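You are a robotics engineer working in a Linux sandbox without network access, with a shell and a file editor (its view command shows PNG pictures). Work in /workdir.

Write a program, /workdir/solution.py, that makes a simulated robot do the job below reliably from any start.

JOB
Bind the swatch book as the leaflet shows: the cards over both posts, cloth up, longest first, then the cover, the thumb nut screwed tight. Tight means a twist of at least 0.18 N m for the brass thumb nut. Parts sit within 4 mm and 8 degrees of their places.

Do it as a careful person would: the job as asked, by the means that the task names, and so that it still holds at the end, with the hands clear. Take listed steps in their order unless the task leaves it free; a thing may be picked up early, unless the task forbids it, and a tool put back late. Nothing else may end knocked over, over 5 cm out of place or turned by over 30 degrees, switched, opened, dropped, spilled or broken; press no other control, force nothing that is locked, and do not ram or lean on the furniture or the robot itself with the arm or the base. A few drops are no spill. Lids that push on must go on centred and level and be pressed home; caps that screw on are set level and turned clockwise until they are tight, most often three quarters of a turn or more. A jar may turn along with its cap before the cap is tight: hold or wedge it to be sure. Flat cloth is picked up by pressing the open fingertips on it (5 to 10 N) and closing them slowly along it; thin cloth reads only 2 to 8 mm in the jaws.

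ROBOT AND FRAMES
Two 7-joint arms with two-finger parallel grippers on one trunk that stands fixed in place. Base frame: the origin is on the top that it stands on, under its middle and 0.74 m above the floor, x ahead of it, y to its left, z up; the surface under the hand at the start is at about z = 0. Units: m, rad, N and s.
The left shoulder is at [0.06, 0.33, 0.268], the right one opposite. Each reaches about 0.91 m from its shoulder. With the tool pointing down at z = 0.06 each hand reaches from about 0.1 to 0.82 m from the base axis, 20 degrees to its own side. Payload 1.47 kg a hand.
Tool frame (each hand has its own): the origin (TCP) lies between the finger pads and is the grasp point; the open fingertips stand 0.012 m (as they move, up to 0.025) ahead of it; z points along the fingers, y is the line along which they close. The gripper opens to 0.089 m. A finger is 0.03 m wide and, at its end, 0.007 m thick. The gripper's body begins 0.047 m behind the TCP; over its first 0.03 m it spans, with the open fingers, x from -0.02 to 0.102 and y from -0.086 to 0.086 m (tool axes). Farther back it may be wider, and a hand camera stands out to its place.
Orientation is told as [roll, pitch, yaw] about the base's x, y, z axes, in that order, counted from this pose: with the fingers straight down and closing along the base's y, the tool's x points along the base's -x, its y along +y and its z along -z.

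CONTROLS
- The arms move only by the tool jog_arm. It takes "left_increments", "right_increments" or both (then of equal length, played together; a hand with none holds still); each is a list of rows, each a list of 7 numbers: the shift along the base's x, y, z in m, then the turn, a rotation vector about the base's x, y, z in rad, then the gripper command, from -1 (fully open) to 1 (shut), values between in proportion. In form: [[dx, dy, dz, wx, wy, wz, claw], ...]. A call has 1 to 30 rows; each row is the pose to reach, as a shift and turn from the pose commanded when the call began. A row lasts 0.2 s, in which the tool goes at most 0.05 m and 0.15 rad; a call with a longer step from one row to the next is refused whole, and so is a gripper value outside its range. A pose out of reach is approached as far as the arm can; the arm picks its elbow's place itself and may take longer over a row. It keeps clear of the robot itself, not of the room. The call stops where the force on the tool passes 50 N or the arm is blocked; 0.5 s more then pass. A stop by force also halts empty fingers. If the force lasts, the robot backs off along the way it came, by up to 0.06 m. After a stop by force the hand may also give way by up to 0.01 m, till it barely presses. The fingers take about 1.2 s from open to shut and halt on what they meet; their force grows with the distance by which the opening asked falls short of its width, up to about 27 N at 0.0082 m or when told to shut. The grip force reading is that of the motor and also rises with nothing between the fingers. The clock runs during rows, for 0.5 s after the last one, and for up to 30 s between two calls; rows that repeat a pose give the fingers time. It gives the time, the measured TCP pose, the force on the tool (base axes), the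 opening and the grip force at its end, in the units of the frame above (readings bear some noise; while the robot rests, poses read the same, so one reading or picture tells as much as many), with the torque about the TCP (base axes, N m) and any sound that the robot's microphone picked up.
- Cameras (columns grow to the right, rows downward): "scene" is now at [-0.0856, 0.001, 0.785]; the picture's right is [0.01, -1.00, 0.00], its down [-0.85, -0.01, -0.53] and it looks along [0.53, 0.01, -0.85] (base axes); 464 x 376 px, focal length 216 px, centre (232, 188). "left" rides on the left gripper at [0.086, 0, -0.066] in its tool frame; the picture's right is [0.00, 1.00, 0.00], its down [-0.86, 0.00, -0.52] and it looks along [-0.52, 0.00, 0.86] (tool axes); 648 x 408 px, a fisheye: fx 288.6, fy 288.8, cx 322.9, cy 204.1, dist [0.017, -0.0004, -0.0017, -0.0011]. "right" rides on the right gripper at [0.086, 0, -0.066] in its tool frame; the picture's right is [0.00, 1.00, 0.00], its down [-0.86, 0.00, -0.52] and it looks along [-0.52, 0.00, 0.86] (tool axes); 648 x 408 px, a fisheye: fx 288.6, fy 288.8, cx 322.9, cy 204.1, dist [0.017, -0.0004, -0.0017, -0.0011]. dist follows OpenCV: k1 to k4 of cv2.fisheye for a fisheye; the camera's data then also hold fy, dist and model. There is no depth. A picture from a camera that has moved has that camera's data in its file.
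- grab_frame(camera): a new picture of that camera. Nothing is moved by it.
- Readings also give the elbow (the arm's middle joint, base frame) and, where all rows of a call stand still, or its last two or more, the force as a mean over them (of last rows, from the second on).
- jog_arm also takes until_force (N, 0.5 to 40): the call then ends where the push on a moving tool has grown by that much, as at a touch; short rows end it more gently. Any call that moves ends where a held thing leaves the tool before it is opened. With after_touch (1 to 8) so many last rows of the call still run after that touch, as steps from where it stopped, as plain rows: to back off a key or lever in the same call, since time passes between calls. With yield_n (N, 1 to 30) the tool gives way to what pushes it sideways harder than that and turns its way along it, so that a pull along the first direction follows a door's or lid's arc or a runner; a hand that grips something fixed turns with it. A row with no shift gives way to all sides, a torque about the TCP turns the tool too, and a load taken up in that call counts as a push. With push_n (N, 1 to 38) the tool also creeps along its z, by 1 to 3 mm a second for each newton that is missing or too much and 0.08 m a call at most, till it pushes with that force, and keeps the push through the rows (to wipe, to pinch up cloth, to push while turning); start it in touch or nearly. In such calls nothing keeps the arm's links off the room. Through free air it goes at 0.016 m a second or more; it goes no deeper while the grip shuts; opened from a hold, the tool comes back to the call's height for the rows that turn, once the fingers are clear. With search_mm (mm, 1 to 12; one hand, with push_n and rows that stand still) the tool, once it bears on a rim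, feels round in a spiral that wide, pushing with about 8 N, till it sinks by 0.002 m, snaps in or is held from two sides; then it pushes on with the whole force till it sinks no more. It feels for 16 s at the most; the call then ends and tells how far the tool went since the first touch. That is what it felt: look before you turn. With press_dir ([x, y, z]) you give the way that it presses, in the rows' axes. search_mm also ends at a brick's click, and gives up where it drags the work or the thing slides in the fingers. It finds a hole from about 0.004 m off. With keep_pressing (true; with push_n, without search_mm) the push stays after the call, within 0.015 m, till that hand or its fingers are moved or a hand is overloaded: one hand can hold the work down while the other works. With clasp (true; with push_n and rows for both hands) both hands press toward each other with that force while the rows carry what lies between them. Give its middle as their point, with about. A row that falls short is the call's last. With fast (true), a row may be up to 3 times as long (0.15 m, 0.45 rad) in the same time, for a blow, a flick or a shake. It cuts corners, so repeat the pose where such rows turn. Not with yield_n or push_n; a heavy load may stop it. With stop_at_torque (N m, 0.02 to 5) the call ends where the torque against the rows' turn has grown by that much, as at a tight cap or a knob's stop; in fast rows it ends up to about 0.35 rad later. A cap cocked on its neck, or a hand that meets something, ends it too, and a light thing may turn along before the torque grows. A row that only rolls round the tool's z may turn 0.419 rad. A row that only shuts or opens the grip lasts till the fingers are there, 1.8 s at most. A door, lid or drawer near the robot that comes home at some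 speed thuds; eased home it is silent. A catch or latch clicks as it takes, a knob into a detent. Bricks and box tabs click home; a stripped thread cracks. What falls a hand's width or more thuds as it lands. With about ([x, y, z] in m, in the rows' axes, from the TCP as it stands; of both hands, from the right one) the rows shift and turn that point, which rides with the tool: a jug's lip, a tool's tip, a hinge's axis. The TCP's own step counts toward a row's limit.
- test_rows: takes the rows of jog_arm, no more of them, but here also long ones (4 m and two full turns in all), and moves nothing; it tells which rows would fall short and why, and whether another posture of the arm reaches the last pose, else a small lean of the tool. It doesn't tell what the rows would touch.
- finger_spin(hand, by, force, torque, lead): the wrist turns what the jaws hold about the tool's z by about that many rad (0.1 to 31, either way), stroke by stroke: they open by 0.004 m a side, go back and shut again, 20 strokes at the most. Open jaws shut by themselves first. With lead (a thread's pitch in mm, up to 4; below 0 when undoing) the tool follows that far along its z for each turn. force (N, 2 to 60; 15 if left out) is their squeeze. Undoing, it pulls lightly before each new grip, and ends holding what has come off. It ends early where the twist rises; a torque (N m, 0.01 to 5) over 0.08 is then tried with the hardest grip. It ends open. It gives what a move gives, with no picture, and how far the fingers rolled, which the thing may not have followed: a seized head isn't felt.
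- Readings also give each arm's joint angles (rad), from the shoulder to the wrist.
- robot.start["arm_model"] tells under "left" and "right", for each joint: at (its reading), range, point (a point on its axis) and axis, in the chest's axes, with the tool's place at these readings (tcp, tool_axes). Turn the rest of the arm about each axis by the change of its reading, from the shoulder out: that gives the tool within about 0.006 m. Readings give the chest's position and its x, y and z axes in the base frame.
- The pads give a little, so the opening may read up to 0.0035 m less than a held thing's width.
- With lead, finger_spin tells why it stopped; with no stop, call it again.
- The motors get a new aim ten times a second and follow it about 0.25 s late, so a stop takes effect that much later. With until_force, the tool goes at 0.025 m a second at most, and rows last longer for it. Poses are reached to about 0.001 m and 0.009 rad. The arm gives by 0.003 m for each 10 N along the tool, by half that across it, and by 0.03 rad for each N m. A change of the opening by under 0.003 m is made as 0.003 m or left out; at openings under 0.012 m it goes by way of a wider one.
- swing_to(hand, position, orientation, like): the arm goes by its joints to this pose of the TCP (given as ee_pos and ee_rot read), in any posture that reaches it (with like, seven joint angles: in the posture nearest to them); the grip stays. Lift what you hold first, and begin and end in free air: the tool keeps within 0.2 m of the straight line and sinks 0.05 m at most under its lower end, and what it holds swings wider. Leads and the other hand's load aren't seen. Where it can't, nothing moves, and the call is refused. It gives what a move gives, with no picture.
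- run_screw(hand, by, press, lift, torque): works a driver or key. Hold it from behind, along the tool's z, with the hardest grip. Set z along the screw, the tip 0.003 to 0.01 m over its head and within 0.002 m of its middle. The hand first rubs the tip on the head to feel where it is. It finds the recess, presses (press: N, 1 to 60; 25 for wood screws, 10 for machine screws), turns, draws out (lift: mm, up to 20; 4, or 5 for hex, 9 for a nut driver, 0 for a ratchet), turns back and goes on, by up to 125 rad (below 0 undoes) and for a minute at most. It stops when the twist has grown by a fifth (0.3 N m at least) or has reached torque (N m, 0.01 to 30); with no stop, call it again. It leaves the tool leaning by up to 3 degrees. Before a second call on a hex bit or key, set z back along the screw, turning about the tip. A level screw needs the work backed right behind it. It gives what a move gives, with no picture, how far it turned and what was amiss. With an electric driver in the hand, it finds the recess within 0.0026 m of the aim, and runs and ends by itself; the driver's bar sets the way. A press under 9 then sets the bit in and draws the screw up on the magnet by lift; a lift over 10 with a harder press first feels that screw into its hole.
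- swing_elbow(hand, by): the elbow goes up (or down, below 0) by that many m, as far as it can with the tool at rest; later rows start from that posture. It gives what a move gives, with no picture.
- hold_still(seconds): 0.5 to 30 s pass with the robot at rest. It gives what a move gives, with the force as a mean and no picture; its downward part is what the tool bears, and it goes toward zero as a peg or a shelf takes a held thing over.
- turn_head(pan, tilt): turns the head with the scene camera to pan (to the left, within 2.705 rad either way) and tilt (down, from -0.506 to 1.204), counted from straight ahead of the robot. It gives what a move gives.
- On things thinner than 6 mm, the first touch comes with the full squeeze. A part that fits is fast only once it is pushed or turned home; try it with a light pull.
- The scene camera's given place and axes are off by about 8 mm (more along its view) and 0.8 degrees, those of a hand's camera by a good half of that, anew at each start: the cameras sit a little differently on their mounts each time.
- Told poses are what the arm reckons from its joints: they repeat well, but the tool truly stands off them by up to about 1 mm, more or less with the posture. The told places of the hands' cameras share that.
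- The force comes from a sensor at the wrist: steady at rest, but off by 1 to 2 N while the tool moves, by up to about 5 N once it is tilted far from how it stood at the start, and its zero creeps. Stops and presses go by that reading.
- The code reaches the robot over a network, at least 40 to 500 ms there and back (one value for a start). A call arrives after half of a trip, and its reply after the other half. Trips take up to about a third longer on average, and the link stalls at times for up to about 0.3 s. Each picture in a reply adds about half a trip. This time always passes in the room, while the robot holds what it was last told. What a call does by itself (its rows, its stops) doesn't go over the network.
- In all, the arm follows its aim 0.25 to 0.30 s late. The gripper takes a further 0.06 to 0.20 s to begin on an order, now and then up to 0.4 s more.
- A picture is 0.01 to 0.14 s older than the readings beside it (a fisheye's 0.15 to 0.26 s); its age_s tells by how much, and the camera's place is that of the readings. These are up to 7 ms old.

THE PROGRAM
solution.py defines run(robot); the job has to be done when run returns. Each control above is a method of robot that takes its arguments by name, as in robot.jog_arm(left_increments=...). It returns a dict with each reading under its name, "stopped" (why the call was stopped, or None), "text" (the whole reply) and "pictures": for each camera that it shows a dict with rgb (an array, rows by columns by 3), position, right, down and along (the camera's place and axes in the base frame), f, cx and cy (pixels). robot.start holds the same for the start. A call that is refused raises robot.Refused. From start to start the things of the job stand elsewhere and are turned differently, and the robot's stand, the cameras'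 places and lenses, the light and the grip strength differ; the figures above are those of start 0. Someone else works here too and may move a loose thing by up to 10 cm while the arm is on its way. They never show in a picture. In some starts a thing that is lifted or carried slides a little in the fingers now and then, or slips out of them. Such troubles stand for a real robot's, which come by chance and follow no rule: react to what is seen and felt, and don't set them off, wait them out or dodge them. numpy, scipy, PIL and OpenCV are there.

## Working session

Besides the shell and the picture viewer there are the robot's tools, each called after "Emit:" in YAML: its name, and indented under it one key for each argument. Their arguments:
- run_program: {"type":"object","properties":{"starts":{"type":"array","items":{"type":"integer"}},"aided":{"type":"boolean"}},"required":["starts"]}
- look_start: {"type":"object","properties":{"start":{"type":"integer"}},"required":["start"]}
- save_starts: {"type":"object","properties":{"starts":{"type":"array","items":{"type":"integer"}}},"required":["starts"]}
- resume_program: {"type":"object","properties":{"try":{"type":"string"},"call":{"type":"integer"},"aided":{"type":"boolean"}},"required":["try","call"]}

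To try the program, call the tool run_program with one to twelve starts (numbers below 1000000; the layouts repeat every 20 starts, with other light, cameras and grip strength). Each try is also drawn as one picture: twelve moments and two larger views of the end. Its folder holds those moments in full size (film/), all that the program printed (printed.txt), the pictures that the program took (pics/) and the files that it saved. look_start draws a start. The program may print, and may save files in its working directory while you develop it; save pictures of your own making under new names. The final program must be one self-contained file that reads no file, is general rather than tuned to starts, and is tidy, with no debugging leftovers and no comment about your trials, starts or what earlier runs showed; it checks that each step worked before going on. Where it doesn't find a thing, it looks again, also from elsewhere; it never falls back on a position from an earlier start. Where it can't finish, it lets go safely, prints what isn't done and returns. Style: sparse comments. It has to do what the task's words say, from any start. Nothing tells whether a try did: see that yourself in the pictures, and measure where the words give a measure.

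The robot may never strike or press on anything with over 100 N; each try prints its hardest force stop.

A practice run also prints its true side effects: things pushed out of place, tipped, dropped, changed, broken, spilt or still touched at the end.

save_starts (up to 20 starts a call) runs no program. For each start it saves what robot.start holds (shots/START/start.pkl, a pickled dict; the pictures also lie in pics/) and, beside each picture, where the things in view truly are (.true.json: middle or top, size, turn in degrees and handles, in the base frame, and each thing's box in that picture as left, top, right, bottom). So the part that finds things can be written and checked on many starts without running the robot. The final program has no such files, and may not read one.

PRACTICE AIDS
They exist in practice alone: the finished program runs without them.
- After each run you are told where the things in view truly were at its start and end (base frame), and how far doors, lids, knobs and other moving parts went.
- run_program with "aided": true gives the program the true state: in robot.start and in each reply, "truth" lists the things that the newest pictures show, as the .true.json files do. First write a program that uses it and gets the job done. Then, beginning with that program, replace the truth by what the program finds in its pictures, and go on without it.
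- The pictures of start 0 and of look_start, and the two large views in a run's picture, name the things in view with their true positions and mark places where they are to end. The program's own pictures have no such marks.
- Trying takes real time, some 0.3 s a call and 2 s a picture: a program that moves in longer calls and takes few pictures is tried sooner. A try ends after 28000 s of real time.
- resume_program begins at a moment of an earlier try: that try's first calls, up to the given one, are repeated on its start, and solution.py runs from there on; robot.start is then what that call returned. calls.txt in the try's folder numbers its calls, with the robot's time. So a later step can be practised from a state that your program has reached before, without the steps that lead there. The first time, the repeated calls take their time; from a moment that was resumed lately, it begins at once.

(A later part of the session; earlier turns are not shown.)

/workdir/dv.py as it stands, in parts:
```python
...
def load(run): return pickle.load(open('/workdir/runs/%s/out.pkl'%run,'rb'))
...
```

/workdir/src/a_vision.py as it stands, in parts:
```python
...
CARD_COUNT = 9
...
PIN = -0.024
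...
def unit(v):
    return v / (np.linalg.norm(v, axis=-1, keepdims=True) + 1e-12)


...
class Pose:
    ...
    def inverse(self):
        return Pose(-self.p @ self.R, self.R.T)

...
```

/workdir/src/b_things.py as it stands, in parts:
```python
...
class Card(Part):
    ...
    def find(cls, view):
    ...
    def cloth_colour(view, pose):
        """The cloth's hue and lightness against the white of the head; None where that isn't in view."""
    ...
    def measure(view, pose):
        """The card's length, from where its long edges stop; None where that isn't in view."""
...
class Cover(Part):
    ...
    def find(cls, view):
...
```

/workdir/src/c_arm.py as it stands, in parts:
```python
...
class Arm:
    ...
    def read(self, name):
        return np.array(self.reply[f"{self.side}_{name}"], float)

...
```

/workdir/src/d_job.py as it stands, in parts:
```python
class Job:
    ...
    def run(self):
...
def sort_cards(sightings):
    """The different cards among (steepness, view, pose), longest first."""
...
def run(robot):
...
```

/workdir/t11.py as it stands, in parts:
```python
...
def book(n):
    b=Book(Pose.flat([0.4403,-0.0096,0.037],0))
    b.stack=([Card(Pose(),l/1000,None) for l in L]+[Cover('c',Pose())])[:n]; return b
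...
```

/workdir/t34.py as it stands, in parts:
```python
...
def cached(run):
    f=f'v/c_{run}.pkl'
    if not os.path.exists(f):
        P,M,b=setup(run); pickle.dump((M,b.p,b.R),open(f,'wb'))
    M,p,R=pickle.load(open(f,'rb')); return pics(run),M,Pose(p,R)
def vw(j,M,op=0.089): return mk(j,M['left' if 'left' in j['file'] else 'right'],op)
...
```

```bash
cd /workdir && sed -n 1,420p src/d_job.py
```

```text
class Job:
    def __init__(self, robot):
        self.robot = robot
        self.arms = [Arm(robot, side) for side in ("left", "right")]
        self.board, self.book, self.parts = None, None, []
        self.active = self.inspector = None

    def run(self):
        for arm in self.arms:
            arm.rise(0.28)
            arm.unwind()
        self.find_book()
        for arm in self.arms:
            self.park(arm)
        self.take_stock([view for arm in self.arms for view in self.calibrate(arm)])
        for part in self.parts:
            self.add(part)
            print(f"{part.name} is on")

    # Moving about

    def over_board(self, x, y, z):
        return Pose.flat([*self.board((x, y, 0))[:2], z])

    def park(self, arm):
        arm.travel(self.over_board(-0.09, 0.38 * arm.sign, 0.24), FULL_OPENING)

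    def arm_for(self, point):
        """The arm on that side of the book, with the other one out of its way."""
        beside = point[1] - self.board.p[1]
        if self.active and beside * self.active.sign > -0.03:
            return self.active
        return self.use(self.arms[int(beside < 0)])

    def use(self, arm):
        if self.active not in (None, arm):
            self.park(self.active)
        self.active = arm
        return arm

    def look_from(self, arm, pose, spin=None):
        arm.travel(pose, FULL_OPENING, spin)
        return arm.look()

    # Finding things

    def find_book(self):
        def views():
            for arm in self.arms:
                yield arm.view(self.robot.start["pictures"][arm.side])
            for x in (0.38, 0.28, 0.46):
                for arm in self.arms:
                    for y in (0.04, 0.3):
                        yield self.look_from(arm, Pose((x, y * arm.sign, 0.32)))

        for view in views():
            for pose in Book.find(view):
                self.board, self.book = pose, Book(pose)
                return
        raise Unfinished("the book's back was not found")

    def calibrate(self, arm):
        """Looks over this arm's half of the board and finds from that how its camera truly sits."""
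        self.use(arm)
        views = []
        for rise in (0, 0.04):
            views += [self.look_from(arm, self.over_board(x, 0.17 * arm.sign, 0.26 + rise)) for x in (-0.1, -0.01)]
            for spin in np.linspace(0, 3.1, 4) * arm.sign:
                turned = self.over_board(-0.03, 0, 0.2 + rise) * Pose.flat((0, 0, 0), spin)
                views.append(self.look_from(arm, turned, spin))
            mount = calibrate(views)
            if mount is None:
                continue
            guesses = [self.book.pose] + [pose for view in views for pose in Book.find(view)]
            pose, support = max((fit(views[-4:], Book.rim, guess, RESTING) for guess in guesses), key=lambda f: f[1])
            if support > 0.4:
                arm.mount = mount
                self.board = self.book.pose = pose
                return views
        raise Unfinished(f"the {arm.side} camera could not be calibrated")

    def search_views(self, centre):
        """New pictures from ever more places around centre, then over the whole board."""
        spots = [centre + (x, y, 0) for x, y in ((-0.01, 0), (-0.1, 0), (0.04, 0.08), (0.04, -0.08))]
        spots += [self.board((x, y, 0)) for y in (0.3, 0.1, -0.1, -0.3) for x in (-0.02, -0.16)]
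        for spot in spots:
            x = min(spot[0], self.board.p[0] + 0.06)
            yield self.look_from(self.arm_for(spot), Pose((max(x, 0.22), spot[1], 0.24)))

    def sightings(self, kind, view):
        """Those before the leaflet, whose pictures show the parts as well."""
        return [pose for pose in kind.find(view) if self.board.inverse()(pose.p)[0] < BOARD_EXTENT[0] + 0.03]

    def take_stock(self, views):
        seen = {kind: [] for kind in (Card, Cover, Nut)}

        def note(view):
            for kind, sightings in seen.items():
                for pose in self.sightings(kind, view):
                    steep = unit(view.at - pose.p)[2]
                    if steep > 0.75 and (kind is not Cover or Cover.face_at(view, pose) == UP):
                        sightings.append((steep, view, pose))

        for view in views:
            note(view)
        more = self.search_views(self.book.pose.p)
        while True:
            cards = sort_cards(seen[Card])
            if len(cards) == CARD_COUNT and seen[Cover] and seen[Nut]:
                break
            view = next(more, None)
            if view is None:
                raise Unfinished(f"only {len(cards)} cards, {len(seen[Cover]) and 1} cover "
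                                 f"and {len(seen[Nut]) and 1} nut were found")
            note(view)
        cover, nut = (max(seen[kind], key=lambda s: s[0])[2] for kind in (Cover, Nut))
        self.parts = cards + [Cover("the cover", cover), Nut("the thumb nut", nut)]

    def others(self, part):
        return [other for other in self.parts if other is not part and other not in self.book.stack]

    def spot(self, view, part, faces=(UP, DOWN)):
        """Updates where and how part lies if the picture shows it, maybe only between its neighbours."""
        def candidates():
            for seen in (view, view.without([other.border(0.002) for other in self.others(part)])):
                pose, support = settled(seen, part.outline, part.pose)
                if support > 0.85 and np.linalg.norm(pose.p - part.pose.p) < 0.008:
                    yield seen, pose
                for pose in sorted(self.sightings(type(part), seen), key=lambda p: np.linalg.norm(p.p - part.pose.p)):
                    yield seen, pose

        for seen, pose in candidates():
            if (face := part.face_at(seen, pose)) in faces:
                part.pose, part.face = pose, face
                return True
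        return False

    def search(self, part):
        if not any(self.spot(view, part) for view in self.search_views(part.pose.p)):
            raise Unfinished(f"{part.name} was not found")

    def look_at_book(self, arm):
        return [self.look_from(arm, self.book.pose * Pose((0.025, y * arm.sign, CARRY_HEIGHT - BOOK_TOP)))
                for y in (-0.04, 0.04)]

    def measure_posts(self, arm, views):
        """Measures the posts with the arm that is to work on them. False if they aren't where they were."""
        level = Pose.flat([*self.book.pose.p[:2], BOOK_TOP], self.book.pose.yaw)
        spread = np.array([0.005, 0.005, 1e-5, 1e-4, 1e-4, 0.01])
        pose, support = fit(views, self.book.posts, level, spread, (7, 4, 3, 2, 2))
        if support < 0.6:
            for shift in patch(-0.016, 0.016, -0.008, 0.008, cell=0.004).reshape(-1, 3):
                other = fit(views, self.book.posts, level * Pose(shift), spread)
                if other[1] > max(support, 0.62):
                    pose, support = other
        if support > 0.5:
            self.book.pose, self.inspector = pose, arm
        return support > 0.5

    def find_book_again(self):
        top = self.book.stack[-1] if self.book.stack else None
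        for view in self.search_views(self.book.pose.p):
            found = [p for p in type(top).find(view) if top.face_at(view, p) == UP] if top else Book.find(view)
            if found and abs(wrap(found[0].yaw - self.book.pose.yaw)) < 1:
                self.book.pose = Pose.flat([*found[0].p[:2], BOOK_TOP], found[0].yaw)
                return

    # Taking and carrying

    @staticmethod
    def tops(points, parts):
        """The height of the highest of these parts at each point."""
        heights = [np.zeros(points.shape[:-1])]
        for part in parts:
            local = part.pose.inverse()(points)
            heights.append(part.pose(local * [1, 1, 0])[..., 2] * within(local, part.extent))
        return np.max(heights, 0)

    def floor(self, points, part):
        """The height of the highest known thing at each point, part itself aside."""
        on_board, on_book = self.board.inverse()(points), self.book.pose.inverse()(points)
        heights = [BOARD_TOP * within(on_board, BOARD_EXTENT), BOOK_TOP * within(on_board, Book.extent, FENCE_WIDTH),
                   (BOOK_TOP + POST_HEIGHT) * within(on_book, (0.003, PIN - 0.003, 0.003)),
                   self.tops(points, self.others(part) + self.book.stack)]
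        for other in self.parts:
            front, rear, _ = other.extent
            if not isinstance(other, Nut):
                riser = front - RISER_INSET, rear + RISER_INSET, RISER_WIDTH / 2
                heights.append(RISER_TOP * within(other.home.inverse()(points), riser))
        return np.max(heights, 0)

    def plan_grip(self, part, pose):
        """For part at pose: the middle of the grip on its top, the opening before, and how deep the tips have room."""
        if isinstance(part, Nut):
            wanted = part.thick - (0.002 if part.face == UP else 0.006)
            places = [pose * Pose.flat((0, 0, 0), yaw - pose.yaw) for yaw in (0, 0.5, -0.5, 1, -1, 1.5, -1.5)]
            costs = [0.0003 * abs(place.yaw) for place in places]
        else:
            wanted = part.thick + np.clip(PIN_HEIGHT - self.book.height - 0.006, 0, 0.007)
            front, rear, _ = part.extent
            best = part.grip_at if part.face == UP else rear + 0.01
            along = np.r_[best, np.arange(front, rear, -0.004)]
            places, costs = [pose * Pose(x * X) for x in along], list(0.02 * np.abs(along - best))
        if isinstance(part, Cover):
            places += [way * Pose(part.grip_at * X) for way in Cover.ways(pose)[1::2]]
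            costs += [0.001 + 0.0001 * abs(place.yaw) for place in places[-2:]]
        plans, half = [], part.width / 2
        for gap in (0.009, 0.003):
            feet = np.vstack([patch(-0.016, 0.016, y, y + gap + 0.007) for y in (half + 0.001, -half - gap - 0.008)])
            for place, cost in zip(places, costs):
                top = place.leaning_at_most(0.3)
                room = np.min(top(feet)[..., 2] - self.floor(top(feet), part))
                depth = min(wanted, room - 0.0015)
                plans.append((min(room, 0.0035) + 0.1 * depth + 0.05 * gap - cost, top, part.width + 2 * gap, depth))
        return max(plans, key=lambda plan: plan[0])[1:]

    def approach(self, arm, part):
        """Brings the hand over part, looking at it twice on the way. False if it isn't where it was."""
        for close in (False, True):
            planned = part.pose
            top, opening, _ = self.plan_grip(part, planned)
            if not close:
                arm.travel(Pose.flat([*top.p[:2], max(CARRY_HEIGHT, top.p[2] + 0.07)], top.yaw), opening)
            elif arm.move(top * Pose((tip_reach(part.width) + 0.02) * Z), opening, rest=2):
                return False
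            view = arm.look()
            if not (self.spot(view, part) or close and fit([view], part.outline, planned, FREE)[1] > 0.7):
                arm.rise()
                self.search(part)
                return False
            if not close and np.linalg.norm(part.pose.p - part.home.p) > 0.01:
                for other in self.others(part):
                    if abs(other.pose.p[1] - part.pose.p[1]) < 0.13:
                        self.spot(view, other, [other.face])
            levers = [1, 1, 1, 0.03, 0.03, 0 if isinstance(part, Nut) else 0.05]
            if np.linalg.norm(planned.step_to(part.pose) * levers) > 0.015:
                return False
        return True

    def pick(self, arm, part):
        """Takes part by its long edges. False if it isn't in the fingers afterwards."""
        if not self.approach(arm, part):
            return False
        top, opening, depth = self.plan_grip(part, part.pose)
        if depth < -0.002 and part.pose.tilt < 0.05 and self.drag_clear(arm, part):
            return False
        reach = tip_reach(part.width)
        advance = reach - tip_reach(opening)
        by_touch = depth < 0.005 or part.pose.tilt > 0.05 or part.missed
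        goal = top * Pose((reach - max(depth, 0.005) - 0.015 * part.missed) * Z)
        arm.move(top * Pose((reach + 0.01) * Z), opening, until_force=4)
        if arm.move(goal * Pose(-advance * by_touch * Z), step=0.004, until_force=4):
            arm.move(arm.aim * Pose((advance + 0.0003) * Z))
        elif by_touch:
            arm.move(goal)
        deep = arm.pose.inverse()(top.p)[2] + reach > 0.0005 or part.pose.tilt > 0.05
        part.missed = not (deep and arm.grip(part))
        if part.missed:
            arm.let_go(opening)
            return False
        arm.take(part, part.pose)
        return self.check_hold(arm)

    def drag_clear(self, arm, part):
        """Slides a part that leaves the fingers no room along its length, to where it does. False if it can't."""
        middle = part.pose * Pose(np.mean(part.extent[:2]) * X)
        for shift in sorted(np.arange(-0.16, 0.16, 0.01), key=abs):
            on_board = within(self.board.inverse()(middle(shift * X)), BOARD_EXTENT, -0.012)
            if on_board and self.plan_grip(part, part.pose * Pose(shift * X))[2] > 0:
                arm.move(middle * Pose((tip_reach(0) + 0.025) * Z), until_force=4)
                arm.move(opening=0, rest=1)
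                arm.move(middle * Pose((tip_reach(0) - 0.004) * Z), step=0.004, until_force=3)
                shift += 0.005 * np.sign(shift)
                arm.move(arm.aim * Pose(shift * X), step=0.008, push_n=4)
                part.pose = part.pose * Pose(shift * X)
                arm.rise()
                return True
        return False

    def lift(self, arm):
        """Raises the held part, first drawing it out from under any that overhangs it."""
        under = arm.part.underside()
        if (self.tops(under, self.others(arm.part)) > under[..., 2] + arm.part.thick + 0.003).any():
            rise = (RISER_TOP + 0.002 - under[..., 2].min()) * Z
            shifts = [rise + far * turn(way * Z) @ X
                      for far in np.arange(0.005, 0.08, 0.005) for way in np.arange(8) * np.pi / 4]
            for shift in shifts:
                if (self.floor(under + shift, arm.part) < (under + shift)[..., 2]).all():
                    arm.move(arm.aim.shifted(rise), step=0.004)
                    arm.move(arm.aim.shifted(1.1 * (shift - rise)), step=0.008, until_force=4)
                    break
        arm.rise(step=0.02, rest=2)

    def check_hold(self, arm):
        """Measures how the part sits in the fingers. False, with the fingers open again, if it is gone."""
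        part = arm.part
        part.pose = arm.pose * arm.held
        if not arm.holding():
            arm.let_go(part.width + 0.018)
            return False
        view = arm.look()
        spread = np.array([0.002, 0.0005, 0.004, 0.01, 0.2, 0.005])

        def attempt(drop, pitch):
            pivot = (arm.held.p[2] - part.thick / 2) * Z
            guess = Pose(pivot - drop * Z, turn(-pitch * Y)) * Pose(-pivot) * arm.held
            return fit([view], part.outline, view.hand * guess, spread, (4, 3, 2, 2), masked=False)

        pose, support = attempt(0, 0)
        for enough, pitches in ((0.75, (-0.1, 0, 0.07, 0.14, 0.22, 0.3)), (0.65, np.arange(0.4, 1.7, 0.12))):
            if support < enough:
                tries = [attempt(drop, pitch) for drop in (-0.003, 0, 0.003, 0.006, 0.009) for pitch in pitches]
                pose, support = max([(pose, support + 0.04)] + tries, key=lambda f: f[1])
        arm.seen = support > 0.55
        if arm.seen:
            arm.held, part.pose = view.hand.inverse() * pose, pose
        return True

    @staticmethod
    def well_held(arm, tilt, overlap):
        top = arm.held(arm.part.grip_at * X)
        square = arm.seen and arm.held.tilt < tilt and abs(arm.held.yaw) < 0.5
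        return square and abs(top[0]) < 0.012 and top[2] + tip_reach(arm.part.width) > overlap

    def free_rest(self, arm):
        """The nearest place that the held part or an earlier one came from, if nothing else lies there now."""
        part = arm.part
        rests = [part.home] + [other.home.shifted((part.thick - other.thick) * Z) for other in self.book.stack]
        under = part.pose.inverse()(part.underside())

        def cost(rest):
            blocked = self.tops(rest(under), self.others(part)).max() > rest.p[2] - part.thick
            return np.linalg.norm(rest.p - arm.pose.p) + blocked - (rest.p[1] - self.board.p[1]) * arm.sign

        return min(rests, key=cost)

    def put_back(self, arm):
        """Lays the held part down where it can be taken anew; one that hangs askew is drawn level as it lands."""
        part, rest = arm.part, self.free_rest(arm)
        held = arm.held.leaning_at_most(0.25)
        goal = rest * held.inverse()
        droop = max(np.arcsin(np.clip(arm.held.R[2, 0], -1, 1)) - 0.25, 0)
        lever = -arm.held(part.extent[1] * X)[0] / np.cos(droop + 0.25) if droop else 0

        def way_down(angle):
            return goal.shifted(rest.R @ [-1.2 * lever * (1 - np.cos(angle)), 0, lever * np.sin(angle)])

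        over = way_down(droop).shifted(0.015 * Z)
        arm.travel(Pose([*over.p[:2], max(CARRY_HEIGHT, over.p[2], arm.aim.p[2])], goal.R))
        if arm.holding():
            arm.move(over, step=0.02)
        for angle in np.append(np.arange(droop, 0, -0.3), 0):
            lower = way_down(angle).shifted(-0.002 * Z)
            if not arm.holding() or arm.move(lower, step=0.004, until_force=4 + 6 * droop):
                break
        part.pose = rest if arm.holding() else arm.pose * arm.held
        arm.let_go(part.width + 0.012)
        arm.rise()

    def turn_over(self, giver):
        """Passes a part that was taken face down to the other hand, which takes it from the other side.
        Returns the arm that has it then."""
        part, taker = giver.part, self.arms[giver.sign > 0]
        meeting = Pose((0.46, self.board.p[1], 0.3))
        for arm, apart in ((giver, 0.02), (taker, 0.1)):
            arm.travel(meeting.shifted(0.2 * arm.sign * Y))
            arm.move(meeting * Pose(apart * arm.sign * Y, turn(-arm.sign * np.pi / 2 * X)), rest=2)
        passed = False
        if self.check_hold(giver) and giver.seen:
            upright = part.pose * Pose(-part.thick * Z, turn(np.pi * X))
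            x, _, z = upright.inverse()(giver.pose(-tip_reach(part.width) * Z))
            if isinstance(part, Nut):
                tips = (z + 0.0015) * Z
            else:
                tips = (x + 0.034 * np.sign(np.mean(part.extent[:2]) - x)) * X - (part.thick + 0.005) * Z
            goal = upright * Pose(tips + tip_reach(part.width) * Z)
            taker.move(goal * Pose(0.03 * Z), part.width + 0.018, rest=2)
            if taker.is_at(goal * Pose(0.03 * Z)):
                taker.move(goal, step=0.004, until_force=4)
                passed = taker.is_at(goal, 0.003) and taker.grip(part)
        if passed:
            taker.take(part, upright)
            part.face = UP
        holder, other = (taker, giver) if passed else (giver, taker)
        other.let_go(part.width + 0.018)
        other.move(other.aim * Pose(0.08 * Z))
        self.park(other)
        self.active = holder
        holder.move(meeting.shifted(0.1 * holder.sign * Y))
        return holder

    # Putting together

    def add(self, part):
        for attempt in range(16):
            arm = self.arm_for(part.pose.p)
            if self.inspector is not arm and not self.measure_posts(arm, self.look_at_book(arm)):
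                if not within(self.book.pose.inverse()(part.pose.p), Book.extent, 0.03):
                    self.find_book_again()
                    self.measure_posts(self.use(arm), self.look_at_book(arm))
            if not self.pick(arm, part):
                continue
            self.lift(arm)
            if not self.check_hold(arm):
                continue
            ready = self.inspector is arm and self.well_held(arm, 0.07, 0.007)
            if part.face == DOWN and abs(arm.held.yaw) < 0.5:
                arm = self.turn_over(arm)
            elif part.face == UP and (ready or attempt > 8):
                self.thread(arm)
                if not arm.part and (self.screw if isinstance(part, Nut) else self.check_seated)(arm, part):
                    return
                self.inspector = None
            if arm.part and self.check_hold(arm):
                self.put_back(arm)
        raise Unfinished(f"{part.name} would not go on")

    def thread(self, arm):
        """Lowers the held part over the posts and lets it go there. It stays in the hand if it won't go on."""
        part = arm.part
```

```bash
cd /workdir && sed -n 420,600p src/d_job.py; cat src/z_dev.py; cat build.sh
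```

```text
        part = arm.part

        def above(clearance):
            return self.book.pose * Pose((POST_HEIGHT + part.thick + clearance) * Z)

        for _ in range(3):
            arm.travel(above(0.025) * arm.held.inverse())
            if not self.check_hold(arm) or not self.well_held(arm, 0.22, 0.002):
                return
            arm.move(above(0.018) * arm.held.inverse(), until_force=4)
            for clearance in (0.013, 0.009, 0.006, 0.003):
                miss = (above(clearance).p - (arm.pose * arm.held).p) * [0.6, 0.6, 0]
                goal = above(clearance) * arm.held.inverse()
                if not arm.holding() or arm.move(Pose([*(arm.aim.p + miss)[:2], goal.p[2]], goal.R), until_force=4):
                    break
            down = self.lower(arm)
            if not self.check_hold(arm):
                return
            if down and self.is_down(arm):
                arm.let_go(part.width + 0.012)
                arm.rise()
                return
            arm.rise(step=0.01)
            if not self.check_hold(arm):
                return

    def is_down(self, arm):
        part = arm.part
        x, y, z = self.book.pose.inverse()((arm.pose * arm.held).p)
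        if isinstance(part, Nut):
            return np.hypot(x, y) < 0.004 and z - part.thick < POST_HEIGHT - 0.004
        tips = arm.pose(np.array([[-0.015, 0, -tip_reach(part.width)], [0.015, 0, -tip_reach(part.width)]]))
        lowest = min(self.book.pose.inverse()(tips)[:, 2].min(), z - part.thick)
        return np.hypot(x, y) < 0.004 and lowest < self.book.height + 0.003

    def lower(self, arm):
        """Goes down till the part is well over the posts, feeling for the holes where it bears on a tip."""
        part, free = arm.part, arm.read("force")[2]
        for _ in range(4):
            if not arm.holding():
                return False
            drop = (arm.pose * arm.held).p[2] - self.book.seat(part).p[2] + 0.002
            arm.move(arm.aim.shifted(-drop * Z), step=0.004, until_force=4)
            if self.is_down(arm):
                return True
            if arm.holding():
                arm.move(Pose([*arm.aim.p[:2], arm.pose.p[2] - 0.002], arm.aim.R), rest=2)
            if arm.holding() and arm.read("force")[2] - free > 3 and not self.is_down(arm):
                arm.move(rest=1, push_n=5, search_mm=3)
        return False

    def on_top(self, views, part):
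        """Where part is if it is over both posts: its offset from its seat."""
        seat = self.book.seat(part)
        fits = []
        for height in (0, 0.004, 0.008, 0.013, 0.019, 0.026, 0.034):
            fits.append(fit(views, part.outline, seat * Pose(height * Z), FREE))
            if fits[-1][1] > 0.75:
                break
        pose, support = max(fits, key=lambda f: f[1])
        offset = seat.step_to(pose)
        there = support > 0.5 and np.linalg.norm(offset[:2]) < 0.003 and offset[2] > -part.thick / 2 - 0.003
        part.pose = pose if there else part.pose
        return offset if there and any(part.face_at(view, pose) == UP for view in views) else None

    def check_seated(self, arm, part):
        for _ in range(3):
            views = self.look_at_book(arm)
            offset = self.on_top(views, part)
            if offset is None or abs(offset[5]) > 0.06:
                return False
            if offset[2] < 0.002 and np.linalg.norm(offset[3:5]) < 0.04:
                self.book.put_on(part)
                self.inspector = None
                self.measure_posts(arm, views)
                return True
            self.press_home(arm, part)
        return False

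    def press_home(self, arm, part):
        """Pushes a part that hangs on the posts down, a fingertip on either side of them."""
        goal = self.book.seat(part) * Pose((PIN / 2, 0, tip_reach(0.028) - 0.002))
        if arm.travel(Pose([*goal.p[:2], CARRY_HEIGHT], goal.R), 0.028):
            arm.move(goal, step=0.004, until_force=6)
        arm.rise()

    def screw(self, arm, nut):
        """Turns the nut tight, stroke by stroke. False if it isn't on the post."""
        offset = self.on_top(self.look_at_book(arm), nut)
        if offset is None:
            return False
        first, last = (0.1, -2.9) if arm.sign < 0 else (2.9, -0.1)
        height = min(offset[2], POST_HEIGHT - THREAD_LEAD_IN - self.book.height)
        opening, torques = nut.width + 0.014, [0, 0, 0]

        def hand(spin):
            lift = max(height, 0) + 0.003 + tip_reach(nut.width)
            return self.book.pose * Pose.flat((self.book.height + lift) * Z, spin - self.book.pose.yaw)

        arm.travel(Pose([*hand(first).p[:2], CARRY_HEIGHT], hand(first).R), opening, first)
        for _ in range(22):
            arm.move(hand(first), step=0.01, rest=1)
            zero = arm.twist
            if not arm.grip(nut):
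                break
            height -= (first - last) * THREAD_PITCH / (2 * np.pi)
            if arm.move(hand(last), stop_at_torque=0.1) or arm.twist - zero > 0.1:
                torques.append(self.tighten(arm, zero))
            arm.let_go(opening)
            if torques[-1] >= TIGHT or min(torques[-3:]) > SNUG:
                break
        arm.let_go(opening)
        torque = max(torques)
        if SNUG < torque < TIGHT and arm.spin_to_torque(TIGHT + 0.03, THREAD_PITCH):
            torque = TIGHT + 0.03
        arm.rise()
        offset = self.on_top(self.look_at_book(arm), nut)
        if offset is None:
            return False
        if torque < TIGHT_ENOUGH or offset[2] > 0.002:
            raise Unfinished(f"the thumb nut is not tight ({torque:.2f} N m, {offset[2] * 1000:.0f} mm over the cover)")
        self.book.put_on(nut)
        print(f"the thumb nut is tightened with {torque:.2f} N m")
        return True

    @staticmethod
    def tighten(arm, zero):
        """Turns on in small steps till the twist is enough or the fingers slip; returns the twist reached twice."""
        torques = [0, arm.twist - zero]
        while sorted(torques)[-2] < TIGHT and len(torques) < 14 and np.argmax(torques) > len(torques) - 6:
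            arm.move(Pose(arm.aim.p, turn(-0.1 * Z) @ arm.aim.R), rest=1)
            torques.append(arm.twist - zero)
        return sorted(torques)[-2]

    def finish(self):
        """Leaves the hands empty and clear."""
        for arm in self.arms:
            if arm.holding():
                self.put_back(arm)
            elif arm.claw > 0.9:
                arm.let_go(WIDTH + 0.012)
            arm.rise()
            if self.book:
                self.park(arm)


def sort_cards(sightings):
    """The different cards among (steepness, view, pose), longest first."""
    groups = []
    for _, view, pose in sorted(sightings, key=lambda s: -s[0]):
        group = next((g for g in groups if np.linalg.norm(g[0][1].p[:2] - pose.p[:2]) < 0.012), None)
        if group is None:
            groups.append(group := [])
        group.append((view, pose))
    cards = []
    for group in sorted(groups, key=len, reverse=True):
        lengths = [length for view, pose in group if (length := Card.measure(view, pose))]
        cloths = [cloth for view, pose in group if (cloth := Card.cloth_colour(view, pose)) is not None]
        if lengths and cloths and all(abs(np.median(lengths) - card.length) > 0.005 for card in cards):
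            cards.append(Card(group[0][1], np.median(lengths), np.median(cloths, 0)))
    for card in cards:
        card.rivals = cards
    return sorted(cards, key=lambda card: -card.length)


def run(robot):
    job = Job(robot)
    try:
        job.run()
    except Exception as trouble:
        left = [part.name for part in job.parts if part not in job.book.stack] or ["the whole job"]
        print(f"Stopped: {trouble}. Not done: {', '.join(left)}.")
    try:
        job.finish()
    except robot.Refused as trouble:
        print(f"The hands could not be cleared: {trouble}")
import pickle as _pk, sys as _sys, time as _time
_LOG=[]; _OUT=[]; _T={}; _ST={'t':0,'n':0}
np.set_printoptions(precision=2,suppress=True,linewidth=250)
def _who():
    f=_sys._getframe(2); n=[]
    while f and len(n)<3:
        if f.f_code.co_name not in('move','w','look','<listcomp>','<genexpr>','look_from'): n.append(f.f_code.co_name)
        f=f.f_back
    return '<'.join(n)
def _P(p): return None if p is None else '%s|%s'%(p.p*1000,np.degrees(Rotation.from_matrix(p.R).as_rotvec()))
def _fmt(r):
    if isinstance(r,Pose): return _P(r)
    if isinstance(r,np.ndarray) and r.shape==(6,): return str(r*[1000,1000,1000,57.3,57.3,57.3])
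    if isinstance(r,(tuple,list)): return '('+', '.join(_fmt(x) for x in r)+')'
    if isinstance(r,(float,np.floating)): return '%.4f'%r
    return '' if isinstance(r,(View,Arm)) else str(r)
class _Robot:
    def __init__(s,r): s._r=r; s.start=r.start; s.Refused=r.Refused
    def __getattr__(s,name):
        def w(**kw):
            r=getattr(s._r,name)(**kw); _ST['n']+=1; _ST['t']=r.get('time_s',_ST['t'])
            for t in r.get('truth',[]): _T[t['name']]=t
            if name=='jog_arm':
                sd='left' if 'left_increments' in kw else 'right'
                _LOG.append('%d %.1f %s %s %s rot%s F%s T%s op%.1f %s %s'%(_ST['n'],r['time_s'],_who(),sd[0],np.array(r[sd+'_ee_pos'])*1000,r[sd+'_ee_rot'],r[sd+'_force'],r[sd+'_wrist_torque'],r[sd+'_opening']*1000,[k for k in kw if 'incr' not in k],(str(r['stopped'])[:70] if r['stopped'] else '')+r['text'].split('head pan')[1][22:].replace('\n',' / ')[:130]))
            return r
        return w
_look=Arm.look
def _look2(s):
    v=_look(s); _OUT.append(dict(n=_ST['n'],tag=_who(),side=s.side,pic=v.picture,hand=(v.hand.p,v.hand.R),opening=s.opening,mount=s.mount.copy(),held=s.held and (s.held.p,s.held.R),part=s.part and s.part.name,truth=dict(_T)))
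    _LOG.append('%d   pic %d %s drift %s'%(_ST['n'],len(_OUT)-1,_who(),(v.hand.p-s.pose.p)*1000)); return v
Arm.look=_look2
_fit=fit
def fit(*a,**k):
    r=_fit(*a,**k); _ST['sup']=r[1]; _ST['best']=max(_ST.get('best',0),r[1]); _ST['fits']=_ST.get('fits',0)+1; return r
def _trace(name,extra):
    f=getattr(Job,name)
    def w(s,*a,**k):
        _ST['best']=0; _ST['fits']=0; r=f(s,*a,**k)
        _LOG.append('%d ## %s -> %s %s (best %.2f of %d)'%(_ST['n'],name,_fmt(r),extra(s,*a),_ST['best'],_ST['fits'])); return r
    setattr(Job,name,w)
_trace('measure_posts',lambda s,a,v:a.side+' '+_P(s.book.pose)+' sup %.2f'%_ST['sup'])
_trace('calibrate',lambda s,a:_fmt(a.mount)+_P(s.book.pose))
_trace('take_stock',lambda s,v:'\n'+'\n'.join('   %s %s'%(p.name,_P(p.pose)) for p in s.parts))
_trace('spot',lambda s,v,p,*f:p.name+' face %d '%p.face+_P(p.pose))
_trace('check_hold',lambda s,a:_P(a.held))
_trace('on_top',lambda s,v,p:p.name)
_trace('lower',lambda s,a:_P(a.held and s.book.pose.inverse()*a.pose*a.held))
for _n in('pick','put_back','press_home','search','drag_clear','turn_over','find_book_again','add'): _trace(_n,lambda *a:'')
_run=run
def run(robot):
    try: _run(_Robot(robot))
    finally:
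        open('log.txt','w').write('\n'.join(_LOG)+'\n'); _pk.dump(_OUT,open('out.pkl','wb'))
#!/bin/bash
# usage: build.sh [dev] [extra files]
cd /workdir
python3 - "$@" <<'P'
import sys,glob
fs=sorted(glob.glob('src/[a-y]_*.py'))+(['src/z_dev.py']+sys.argv[2:] if sys.argv[1:] else [])
open('solution.py','w').write('\n\n\n'.join(open(f).read().strip('\n') for f in fs)+'\n')
P
python3 -c "import solution"
```

```bash
cd /workdir && cat dv.py; echo -----; cat t30.py; echo -----; cat t34.py; echo -----; cat t33.py; echo ----; cat src/x2.py src/x3.py src/x4.py 2>/dev/null || cat x2.py x3.py x4.py; nproc; uptime
```

```text
import sys,pickle,time,glob,importlib,numpy as np
from PIL import Image, ImageDraw
src=''.join(open(f).read()+'\n\n' for f in sorted(glob.glob('/workdir/src/[a-y]_*.py')))
exec(compile(src,'sol','exec'),globals())
np.set_printoptions(precision=2,suppress=True,linewidth=200)
_a=np.arcsin(0.5166); TOLD=Pose([-0.0865,0,0.066],np.array([[0,1,0],[np.cos(_a),0,np.sin(_a)],[np.sin(_a),0,-np.cos(_a)]]).T)
def load(run): return pickle.load(open('/workdir/runs/%s/out.pkl'%run,'rb'))
def hand_of(e):
    p=e['pic']; return Pose(p['position'],np.array([p['right'],p['down'],p['along']]).T)*TOLD.inverse()
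def view_of(e,mount=np.zeros(6)): return View(e['pic'],hand_of(e),e['last'][e['side']+'_opening'],mount)
def true_pose(t):
    yaw=np.radians(t['yaw']+90); c=np.array(t['centre'],float); n=t['name']
    if 'nut' in n: return Pose.flat([*c[:2],t['foot_top_z'][1]],0)
    if 'back' in n: return Pose.flat([c[0]+0.06*np.cos(yaw),c[1]+0.06*np.sin(yaw),0.037],yaw)
    P=Pose.flat(c,yaw); return Pose.flat(P([t['size'][1]/2-0.016,0,t['size'][2]/2]),yaw)
def draw(view,items,scale=2,mask=False):
    a=view.picture['rgb'].copy()
    if mask: a[view.clear==0,2]=160
    im=Image.fromarray(a).resize((648*scale,408*scale),Image.BICUBIC); d=ImageDraw.Draw(im)
    for o,p in items:
        for u,v in (view.project(p(o[:,:3]))+0.5)*scale: d.ellipse([u-1,v-1,u+1,v+1],fill=(0,255,0))
    return im
def sheet(ims,out='v/m.png',nc=2):
    w,h=ims[0].size; M=Image.new('RGB',(w*nc,h*((len(ims)+nc-1)//nc)))
    for i,im in enumerate(ims): M.paste(im,(i%nc*w,i//nc*h))
    M.save(out)
def V(e): return View(e['pic'],Pose(*e['hand']),e['opening'],e['mount'])
def P_(p): return '%s|%s'%(p.p*1000,np.degrees(Rotation.from_matrix(p.R).as_rotvec()))
def calib_views(d):
    m={e['side']:e['mount'] for e in d}
    return [View(e['pic'],Pose(*e['hand']),e['opening'],m[e['side']]) for e in d if 'calibrate' in e['tag']]
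class FakeJob(Job):
    def __init__(s,d):
        t=next(e['truth']['swatch book back'] for e in d if 'swatch book back' in e['truth']); s.board=true_pose(t); s.book=Book(s.board); s.parts=[]
    def search_views(s,c): return iter([])
-----
from dv import *
import json,os
def pics(run):
    out=[]
    for f in sorted(glob.glob(f'runs/{run}/pics/*.png')):
        if 'scene' in f: continue
        j=json.load(open(f[:-4]+'.json')); j['rgb']=np.array(Image.open(f).convert('RGB')); j['file']=os.path.basename(f)
        out.append(j)
    return out
def mk(j,mount=np.zeros(6),op=0.089): return View(j,camera_pose(j)*TOLD.inverse(),op,mount)
if __name__=='__main__':
  ims=[]
  for run in sys.argv[1:]:
    P=pics(run)[:24]
    for j in P[:2]: print(j['file'],[P_(p) for p in Book.find(mk(j))])
    vl=[mk(j) for j in P[2:8]]; vr=[mk(j) for j in P[8:14]]
    book=next(p for j in P[:2] for p in Book.find(mk(j)))
    for vs in (vl,vr):
        m=calibrate(vs); book,s=fit(vs[-4:],Book.rim,book,RESTING,(12,8,4,2)); print(m*[1e3,1e3,1e3,57.3,57.3,57.3],P_(book),s)
        if vs is vl: ml=m
    v=[mk(j,ml) for j in P[14:16]]; B=Book(book)
    level=Pose.flat([*book.p[:2],BOOK_TOP],book.yaw)
    p,s=fit(v,B.posts,level,np.array([0.005,0.005,1e-5,1e-4,1e-4,0.01]),(7,4,3,2,2)); print([j['file'] for j in P[14:16]],P_(p),s,[P_(x.hand) for x in v])
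    pickle.dump((ml,m,book.p,book.R),open(f'v/{run}.pkl','wb'))
    for x in v:
        im=draw(x,[(B.posts(level.inverse()(x.at)),level),(Book.rim(Z),level)],3); u=x.project(level.p)*3
        ims.append(im.crop((u[0]-300,u[1]-350,u[0]+300,u[1]+250)))
  sheet(ims)
-----
from t30 import *
def setup(run,n=14):
    P=pics(run); vl=[mk(j) for j in P[2:8]]; vr=[mk(j) for j in P[8:14]]
    book=next(p for j in P[:2] for p in Book.find(mk(j))); M={}
    for sd,vs in (('left',vl),('right',vr)):
        M[sd]=calibrate(vs); g=[book]+[p for v in vs for p in Book.find(v)]
        book=max((fit(vs[-4:],Book.rim,x,RESTING) for x in g),key=lambda f:f[1])[0]
    return P,M,book
def cached(run):
    f=f'v/c_{run}.pkl'
    if not os.path.exists(f):
        P,M,b=setup(run); pickle.dump((M,b.p,b.R),open(f,'wb'))
    M,p,R=pickle.load(open(f,'rb')); return pics(run),M,Pose(p,R)
def vw(j,M,op=0.089): return mk(j,M['left' if 'left' in j['file'] else 'right'],op)
if __name__=='__main__':
    P,M,book=cached(sys.argv[1]); S=[]
    for j in P[2:14]:
        v=vw(j,M)
        for p in Card.find(v):
            st=unit(v.at-p.p)[2]
            if st>0.75 and book.inverse()(p.p)[0]<0.104: S.append((round(p.p[1],2),round(p.p[0],2),j['file'],P_(p),round(st,2),Card.measure(v,p)))
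    for s in sorted(S): print(s[2:])
-----
from t30 import *
P=pics('028_start94'); print(len(P)); 
sel=[j for j in P if int(j['file'][:3])>=int(sys.argv[1])][:int(sys.argv[2])]
ims=[]
for j in sel:
    im=Image.fromarray(j['rgb']).crop((74,0,574,408)); ImageDraw.Draw(im).text((5,5),j['file']+' '+str((mk(j).hand.p*1000).round()),fill=(255,255,0)); ims.append(im.resize((400,326)))
sheet(ims,nc=4)
----
_RNG=None; _PLAN={}
def _drop(arm):
    _LOG.append('!!!! DROP %s at %s'%(arm.part.name,_P(arm.pose))); print('DROP',arm.part.name,arm.pose.p,_ST['t'])
    arm.move(opening=arm.part.width+0.004,rest=1); arm.move(opening=0,rest=2)
_travel=Arm.travel
def _travel2(s,goal,opening=None,spin=None):
    k=_PLAN.get(s.part.name) if s.part and _sys._getframe(1).f_code.co_name=='thread' else None
    if isinstance(k,float):
        del _PLAN[s.part.name]
        _travel(s,Pose(s.aim.p+k*(goal.p-s.aim.p),goal.R)); _drop(s)
    if k=='droop':
        del _PLAN[s.part.name]; J=_ST['job']
        tip=J.book.pose*Pose((POST_HEIGHT+0.002)*Z,turn(0.6*Y))*Pose((-0.013,0,0.004))*s.held.inverse()
        _travel(s,tip.shifted(0.04*Z)); s.move(tip); s.move(tip.shifted(-0.024*Z),step=0.003,rest=2,until_force=32); s.move(tip.shifted(0.06*Z))
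        _LOG.append('!!!! DROOP'); _travel(s,Pose([goal.p[0],goal.p[1],0.15],goal.R)); return True
    return _travel(s,goal,opening,spin)
Arm.travel=_travel2
def _exp(self):
    _ST['job']=self; self.find_book()
    for arm in self.arms: self.park(arm)
    self.take_stock([view for arm in self.arms for view in self.calibrate(arm)])
    for i,k in _TABLE(self).items(): _PLAN[self.parts[i].name]=k
    print(_PLAN)
    for part in getattr(self,'todo',self.parts):
        if _PLAN.get(part.name)=='flip':
            arm=self.arm_for(part.pose.p); g=part.grip_at
            pg=self.plan_grip
            if isinstance(part,Nut): self.plan_grip=lambda p,q:(q,0.046,0.006)
            else: part.grip_at=part.extent[1]+0.01
            assert self.pick(arm,part); self.plan_grip=pg; part.grip_at=g
            self.lift(arm); arm=self.turn_over(arm); self.put_back(arm); print('FLIPPED',part.name,_ST['t']); _LOG.append('!!!! FLIPPED')
        self.add(part); print(part.name,'is on',_ST['t'])
Job.run=_exp
def _TABLE(job):
    job.todo=[job.parts[i] for i in (0,1,4,9,10)]; job.screw=lambda a,n:a.look() and job.on_top(job.look_at_book(a),n) is not None
    return {0:'droop',1:'droop',9:0.7,10:0.6}
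def run(robot):
    class R:
        Refused=robot.Refused
        start=dict(robot.start,pictures={s:robot.grab_frame(camera=s)['pictures'][s] for s in('left','right')})
        def __getattr__(s,n): return getattr(robot,n)
    _st=Arm.spin_to_torque
    def st(a,*k):
        o=_st(a,*k); print('spin',o,a.reply['stopped'],a.reply['text'][-130:],a.spin,a.opening); return o
    Arm.spin_to_torque=st
    r=_Robot(R()); job=Job(r); arm=job.arms[1]; job.active=arm
    job.board=Pose.flat((0.440,0.040,BOOK_TOP),0); job.book=Book(Pose.flat((*arm.pose.p[:2],BOOK_TOP),0))
    class P: thick=0.044
    job.book.stack=[P()]
    nut=Nut('nut',job.book.pose)
    look,top=job.look_at_book,job.on_top
    job.look_at_book=lambda a:(setattr(job,'look_at_book',look),[])[1]
    job.on_top=lambda v,n:(setattr(job,'on_top',top),np.zeros(6))[1]
    arm.claw=1-2*0.042/0.089
    try: print(job.screw(arm,nut))
    finally: print('\n'.join(l[:170] for l in _LOG if 'tighten' in l or 'spin' in l or 'on_top' in l or 'rise' in l))
2
 00:14:23 up 16:00,  0 users,  load average: 0.37, 0.22, 0.21
```

```bash
cd /workdir && ls runs | tr '\n' ' '; ls v/c_* 2>/dev/null; cat > t40.py <<'E'
from t34 import *
from multiprocessing import Pool
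def one(run):
    f=f'v/s_{run}.pkl'
    if os.path.exists(f): return
    try: P,M,book=cached(run)
    except Exception as e: print(run,'ERR',e); return
    S=[]
    for k,j in enumerate(P[2:14]):
        v=vw(j,M)
        for p in Card.find(v):
            st=unit(v.at-p.p)[2]
            if book.inverse()(p.p)[0]<0.104: S.append((k+2,st,p.p,p.R,Card.measure(v,p),Card.cloth_colour(v,p)))
    pickle.dump(S,open(f,'wb')); print(run,len(S),flush=True)
if __name__=='__main__':
    runs=[os.path.basename(r) for r in sorted(glob.glob('runs/028_*')+glob.glob('runs/025_*')+glob.glob('runs/021_*'))]
    with Pool(2) as p: p.map(one,runs,1)
E
time OMP_NUM_THREADS=1 OPENBLAS_NUM_THREADS=1 timeout 570 python3 t40.py
```

```text
002_start0 003_start0 004_start0 005_start0 006_start0 006_start1 006_start2 006_start3 007_start1 008_start1 009_start1 010_start0 010_start2 010_start4 010_start5 010_start6 010_start7 010_start8 010_start9 011_start0 011_start10 011_start11 011_start2 011_start4 011_start5 012_start1 013_start0 013_start10 013_start11 013_start2 013_start4 013_start5 014_start3 015_start3 016_start3 017_start6 018_start20 018_start21 018_start22 018_start23 019_start7 020_start7 021_start32 021_start33 022_start33 023_start33 024_start33 025_start34 025_start35 025_start36 025_start37 025_start38 025_start39 025_start44 025_start45 025_start46 025_start47 027_start34 027_start39 028_start114 028_start119 028_start50 028_start60 028_start61 028_start62 028_start63 028_start68 028_start69 028_start71 028_start94 028_start99 v/c_028_start62.pkl
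021_start32 76
021_start33 76
025_start34 80
025_start35 75
025_start36 79
025_start37 78
025_start38 80
025_start39 77
025_start44 80
025_start45 79
025_start46 76
025_start47 74
028_start114 77
028_start119 76
028_start50 75
028_start60 77
028_start62 75
real	9m30.021s
user	0m1.086s
sys	0m0.137s
```

```bash
cd /workdir && (OMP_NUM_THREADS=1 OPENBLAS_NUM_THREADS=1 nohup python3 t40.py > t40.log 2>&1 &) ; cat > t41.py <<'E'
from dv import *
L=np.array([151,139,131,118,106,95,85,74,66])
for f in sorted(glob.glob('v/s_0*.pkl')):
    S=[s for s in pickle.load(open(f,'rb')) if s[1]>0.75]; G=[]
    for s in sorted(S,key=lambda s:-s[1]):
        m=Pose(s[2],s[3])(PIN/2*X)
        g=next((g for g in G if np.linalg.norm((g[0]-m)[:2])<0.03),None)
        if g is None: G.append(g:=[m])
        g.append(s)
    out=[]
    for g in G:
        ls=[round(s[4]*1000) for s in g[1:] if s[4]]
        rev=sum(s[3][0,0]<0 for s in g[1:]); far=max(np.linalg.norm((Pose(s[2],s[3])(PIN/2*X)-g[0])[:2]) for s in g[1:])
        out.append((np.median(ls) if ls else 0,f'{len(g)-1}{"R"*rev}{"F%d"%(far*1000) if far>0.004 else ""}:{",".join(map(str,ls))}'))
    print(f[4:-4],len(G),' | '.join(o[1] for o in sorted(out,reverse=True)))
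E
python3 t41.py
```

```text
021_start32 9 10:150,150 | 5:139,138,138,139 | 1:131 | 4:117 | 8:106,106,105,106,106,105,106 | 5:95,95,95,95 | 5:84,84,84 | 1:73 | 6:65,66,66,67,66,66
021_start33 9 10:151,150 | 5:140,138,140,139 | 2:131,131 | 4:117 | 8:106,107,107,106,107,110,106 | 5:95,96,95,94 | 5:85,84,85 | 1:73 | 6:66,66,66,66,66,66
025_start34 9 9F4:151,150 | 3:139,139,140 | 1:130 | 4F4:117,118 | 10F4:107,106,107,106,106,106,106,106,106,106 | 2:94,96 | 7F5:85,85 | 1:73 | 5F4:66,66,66,66,66
025_start35 9 10:150,151,151 | 5:139,140,139,139 | 1:130 | 5:118,117 | 8:107,106,107,106,106,106,105 | 3:95,96 | 6:84,85,85 | 1:74 | 8:65,65,66,66,66,67,67
025_start36 9 10:151,150 | 5:139,139,140,139 | 1:131 | 5:118,117 | 7:106,107,107,106,107,105 | 5:95,95,96,96 | 7:85,85,85 | 1:74 | 7:66,66,66,65,66,66,67
025_start37 9 10:151,151,151 | 5:139,140,139,140 | 1:131 | 4:118 | 7:107,107,107,106,107,107,106 | 5:96,96,96,95 | 5:85,85,85 | 1:74 | 8:57,66,66,66,66,66,66,67
025_start38 9 10:151,150,150 | 5:139,140,140,139 | 1:131 | 5:117,118 | 6:106,107,106,106,107,106 | 5:95,96,95,95 | 7:85,84,85 | 1:73 | 8:66,66,66,66,66,66,66
025_start39 9 10:150,151,151 | 4:139,138,140,138 | 2:132,132 | 5:118,117 | 8:107,106,106,105,106,107,106 | 4:96,96,95 | 5:84,85,84 | 1:74 | 10:66,65,65,66,65,66,66,66,66,66
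025_start44 9 10:151,151 | 5:139,140,139,138 | 1:131 | 4:118 | 8:107,107,107,106,106,107,106,106 | 5:96,96,96,96 | 6:85,85,85 | 1:74 | 7:57,66,65,66,66,65,67
025_start45 9 10:151,151,151 | 5:139,140,140,140 | 2:131,132 | 4:118 | 9:107,107,106,107,106,106,107,106,106 | 4:96,96,96,96 | 6:84,85,85 | 1:74 | 7:66,66,66,66,66,66,67
025_start46 9 9:151,150,151 | 5:139,139,139,139 | 1:132 | 4:117 | 8:106,106,106,107,106,106,106,106 | 4:95,95,96,95 | 6:84,84,84 | 1:73 | 7:65,65,66,66,66,66,67
025_start47 9 10:150,150 | 5:139,139,138,137 | 2:132,131 | 4:117 | 6:107,106,107,106,109 | 5:95,95,96,99 | 5:84,85,84 | 1:74 | 6:66,66,66,65,67
028_start114 9 10:151,150 | 5:139,139,139,139 | 1:130 | 4:117 | 8:106,107,106,106,107,107,106,106 | 5:95,96,95,95 | 6:85,85,85 | 1:73 | 6:66,65,66,66,65,66
028_start119 9 10:151,150,150,149 | 5:139,139,139,139 | 2:131,131 | 4:117 | 7:107,106,106,106,107,107,106 | 4:95,95,96,95 | 7:85,85,85 | 1:73 | 7:65,66,66,66,66,67
028_start50 9 10:150,151 | 5:141,140,139,139 | 1:131 | 4:118 | 8:107,106,105,107,106,107,106,107 | 4:96,95,96,96 | 7:85,85,84 | 1:74 | 7:65,66,66,66,66,66,68
028_start60 9 10:150,151 | 5:139,139,138,139 | 2:131,131 | 4:118 | 6:106,106,107,105,106,105 | 5:95,96,95,94 | 6:84,84,84 | 1:73 | 8:65,66,66,66,66,66,67
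028_start62 9 10:150,149 | 4:139,139,139 | 2:131 | 4:117 | 8:106,106,105,106,106,106,106 | 5:95,95,94,95 | 6:85,84,84 | 1:73 | 6R:57,66,59,66,66,66
```

```bash
cd /workdir && python3 - <<'E'
s=open('src/d_job.py').read()
old=s[s.index('def sort_cards'):s.index('def run(robot)')]
new='''def sort_cards(sightings):
    """The different cards among (steepness, view, pose), longest first; where pictures disagree, most are right."""
    groups = []
    for _, view, pose in sorted(sightings, key=lambda s: -s[0]):
        group = next((g for g in groups if np.linalg.norm((g[0][1](PIN / 2 * X) - pose(PIN / 2 * X))[:2]) < 0.03), None)
        if group is None:
            groups.append(group := [])
        group.append((view, pose))
    cards = []
    for group in sorted(groups, key=len, reverse=True):
        ways = [[(view, pose) for view, pose in group if way * pose.R[:, 0] @ group[0][1].R[:, 0] > 0]
                for way in (1, -1)]
        agreed = max(ways, key=len)
        lengths = [length for view, pose in agreed if (length := Card.measure(view, pose))]
        cloths = [cloth for view, pose in agreed if (cloth := Card.cloth_colour(view, pose)) is not None]
        if lengths and cloths and all(abs(np.median(lengths) - card.length) > 0.005 for card in cards):
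            cards.append(Card(agreed[0][1], np.median(lengths), np.median(cloths, 0)))
    cards = sorted(cards[:CARD_COUNT], key=lambda card: -card.length)
    for card in cards:
        card.rivals = cards
    return cards


'''
s=s.replace(old,new)
open('src/d_job.py','w').write(s)
E
python3 t33.py 379 16; cat runs/028_start94/printed.txt | tail -30
```

```text
173
the 150 mm card is on
the 139 mm card is on
the 131 mm card is on
the 117 mm card is on
the 106 mm card is on
the 95 mm card is on
the 84 mm card is on
the 73 mm card is on
the 66 mm card is on
the cover is on
Stopped: the thumb nut would not go on. Not done: the thumb nut.
```

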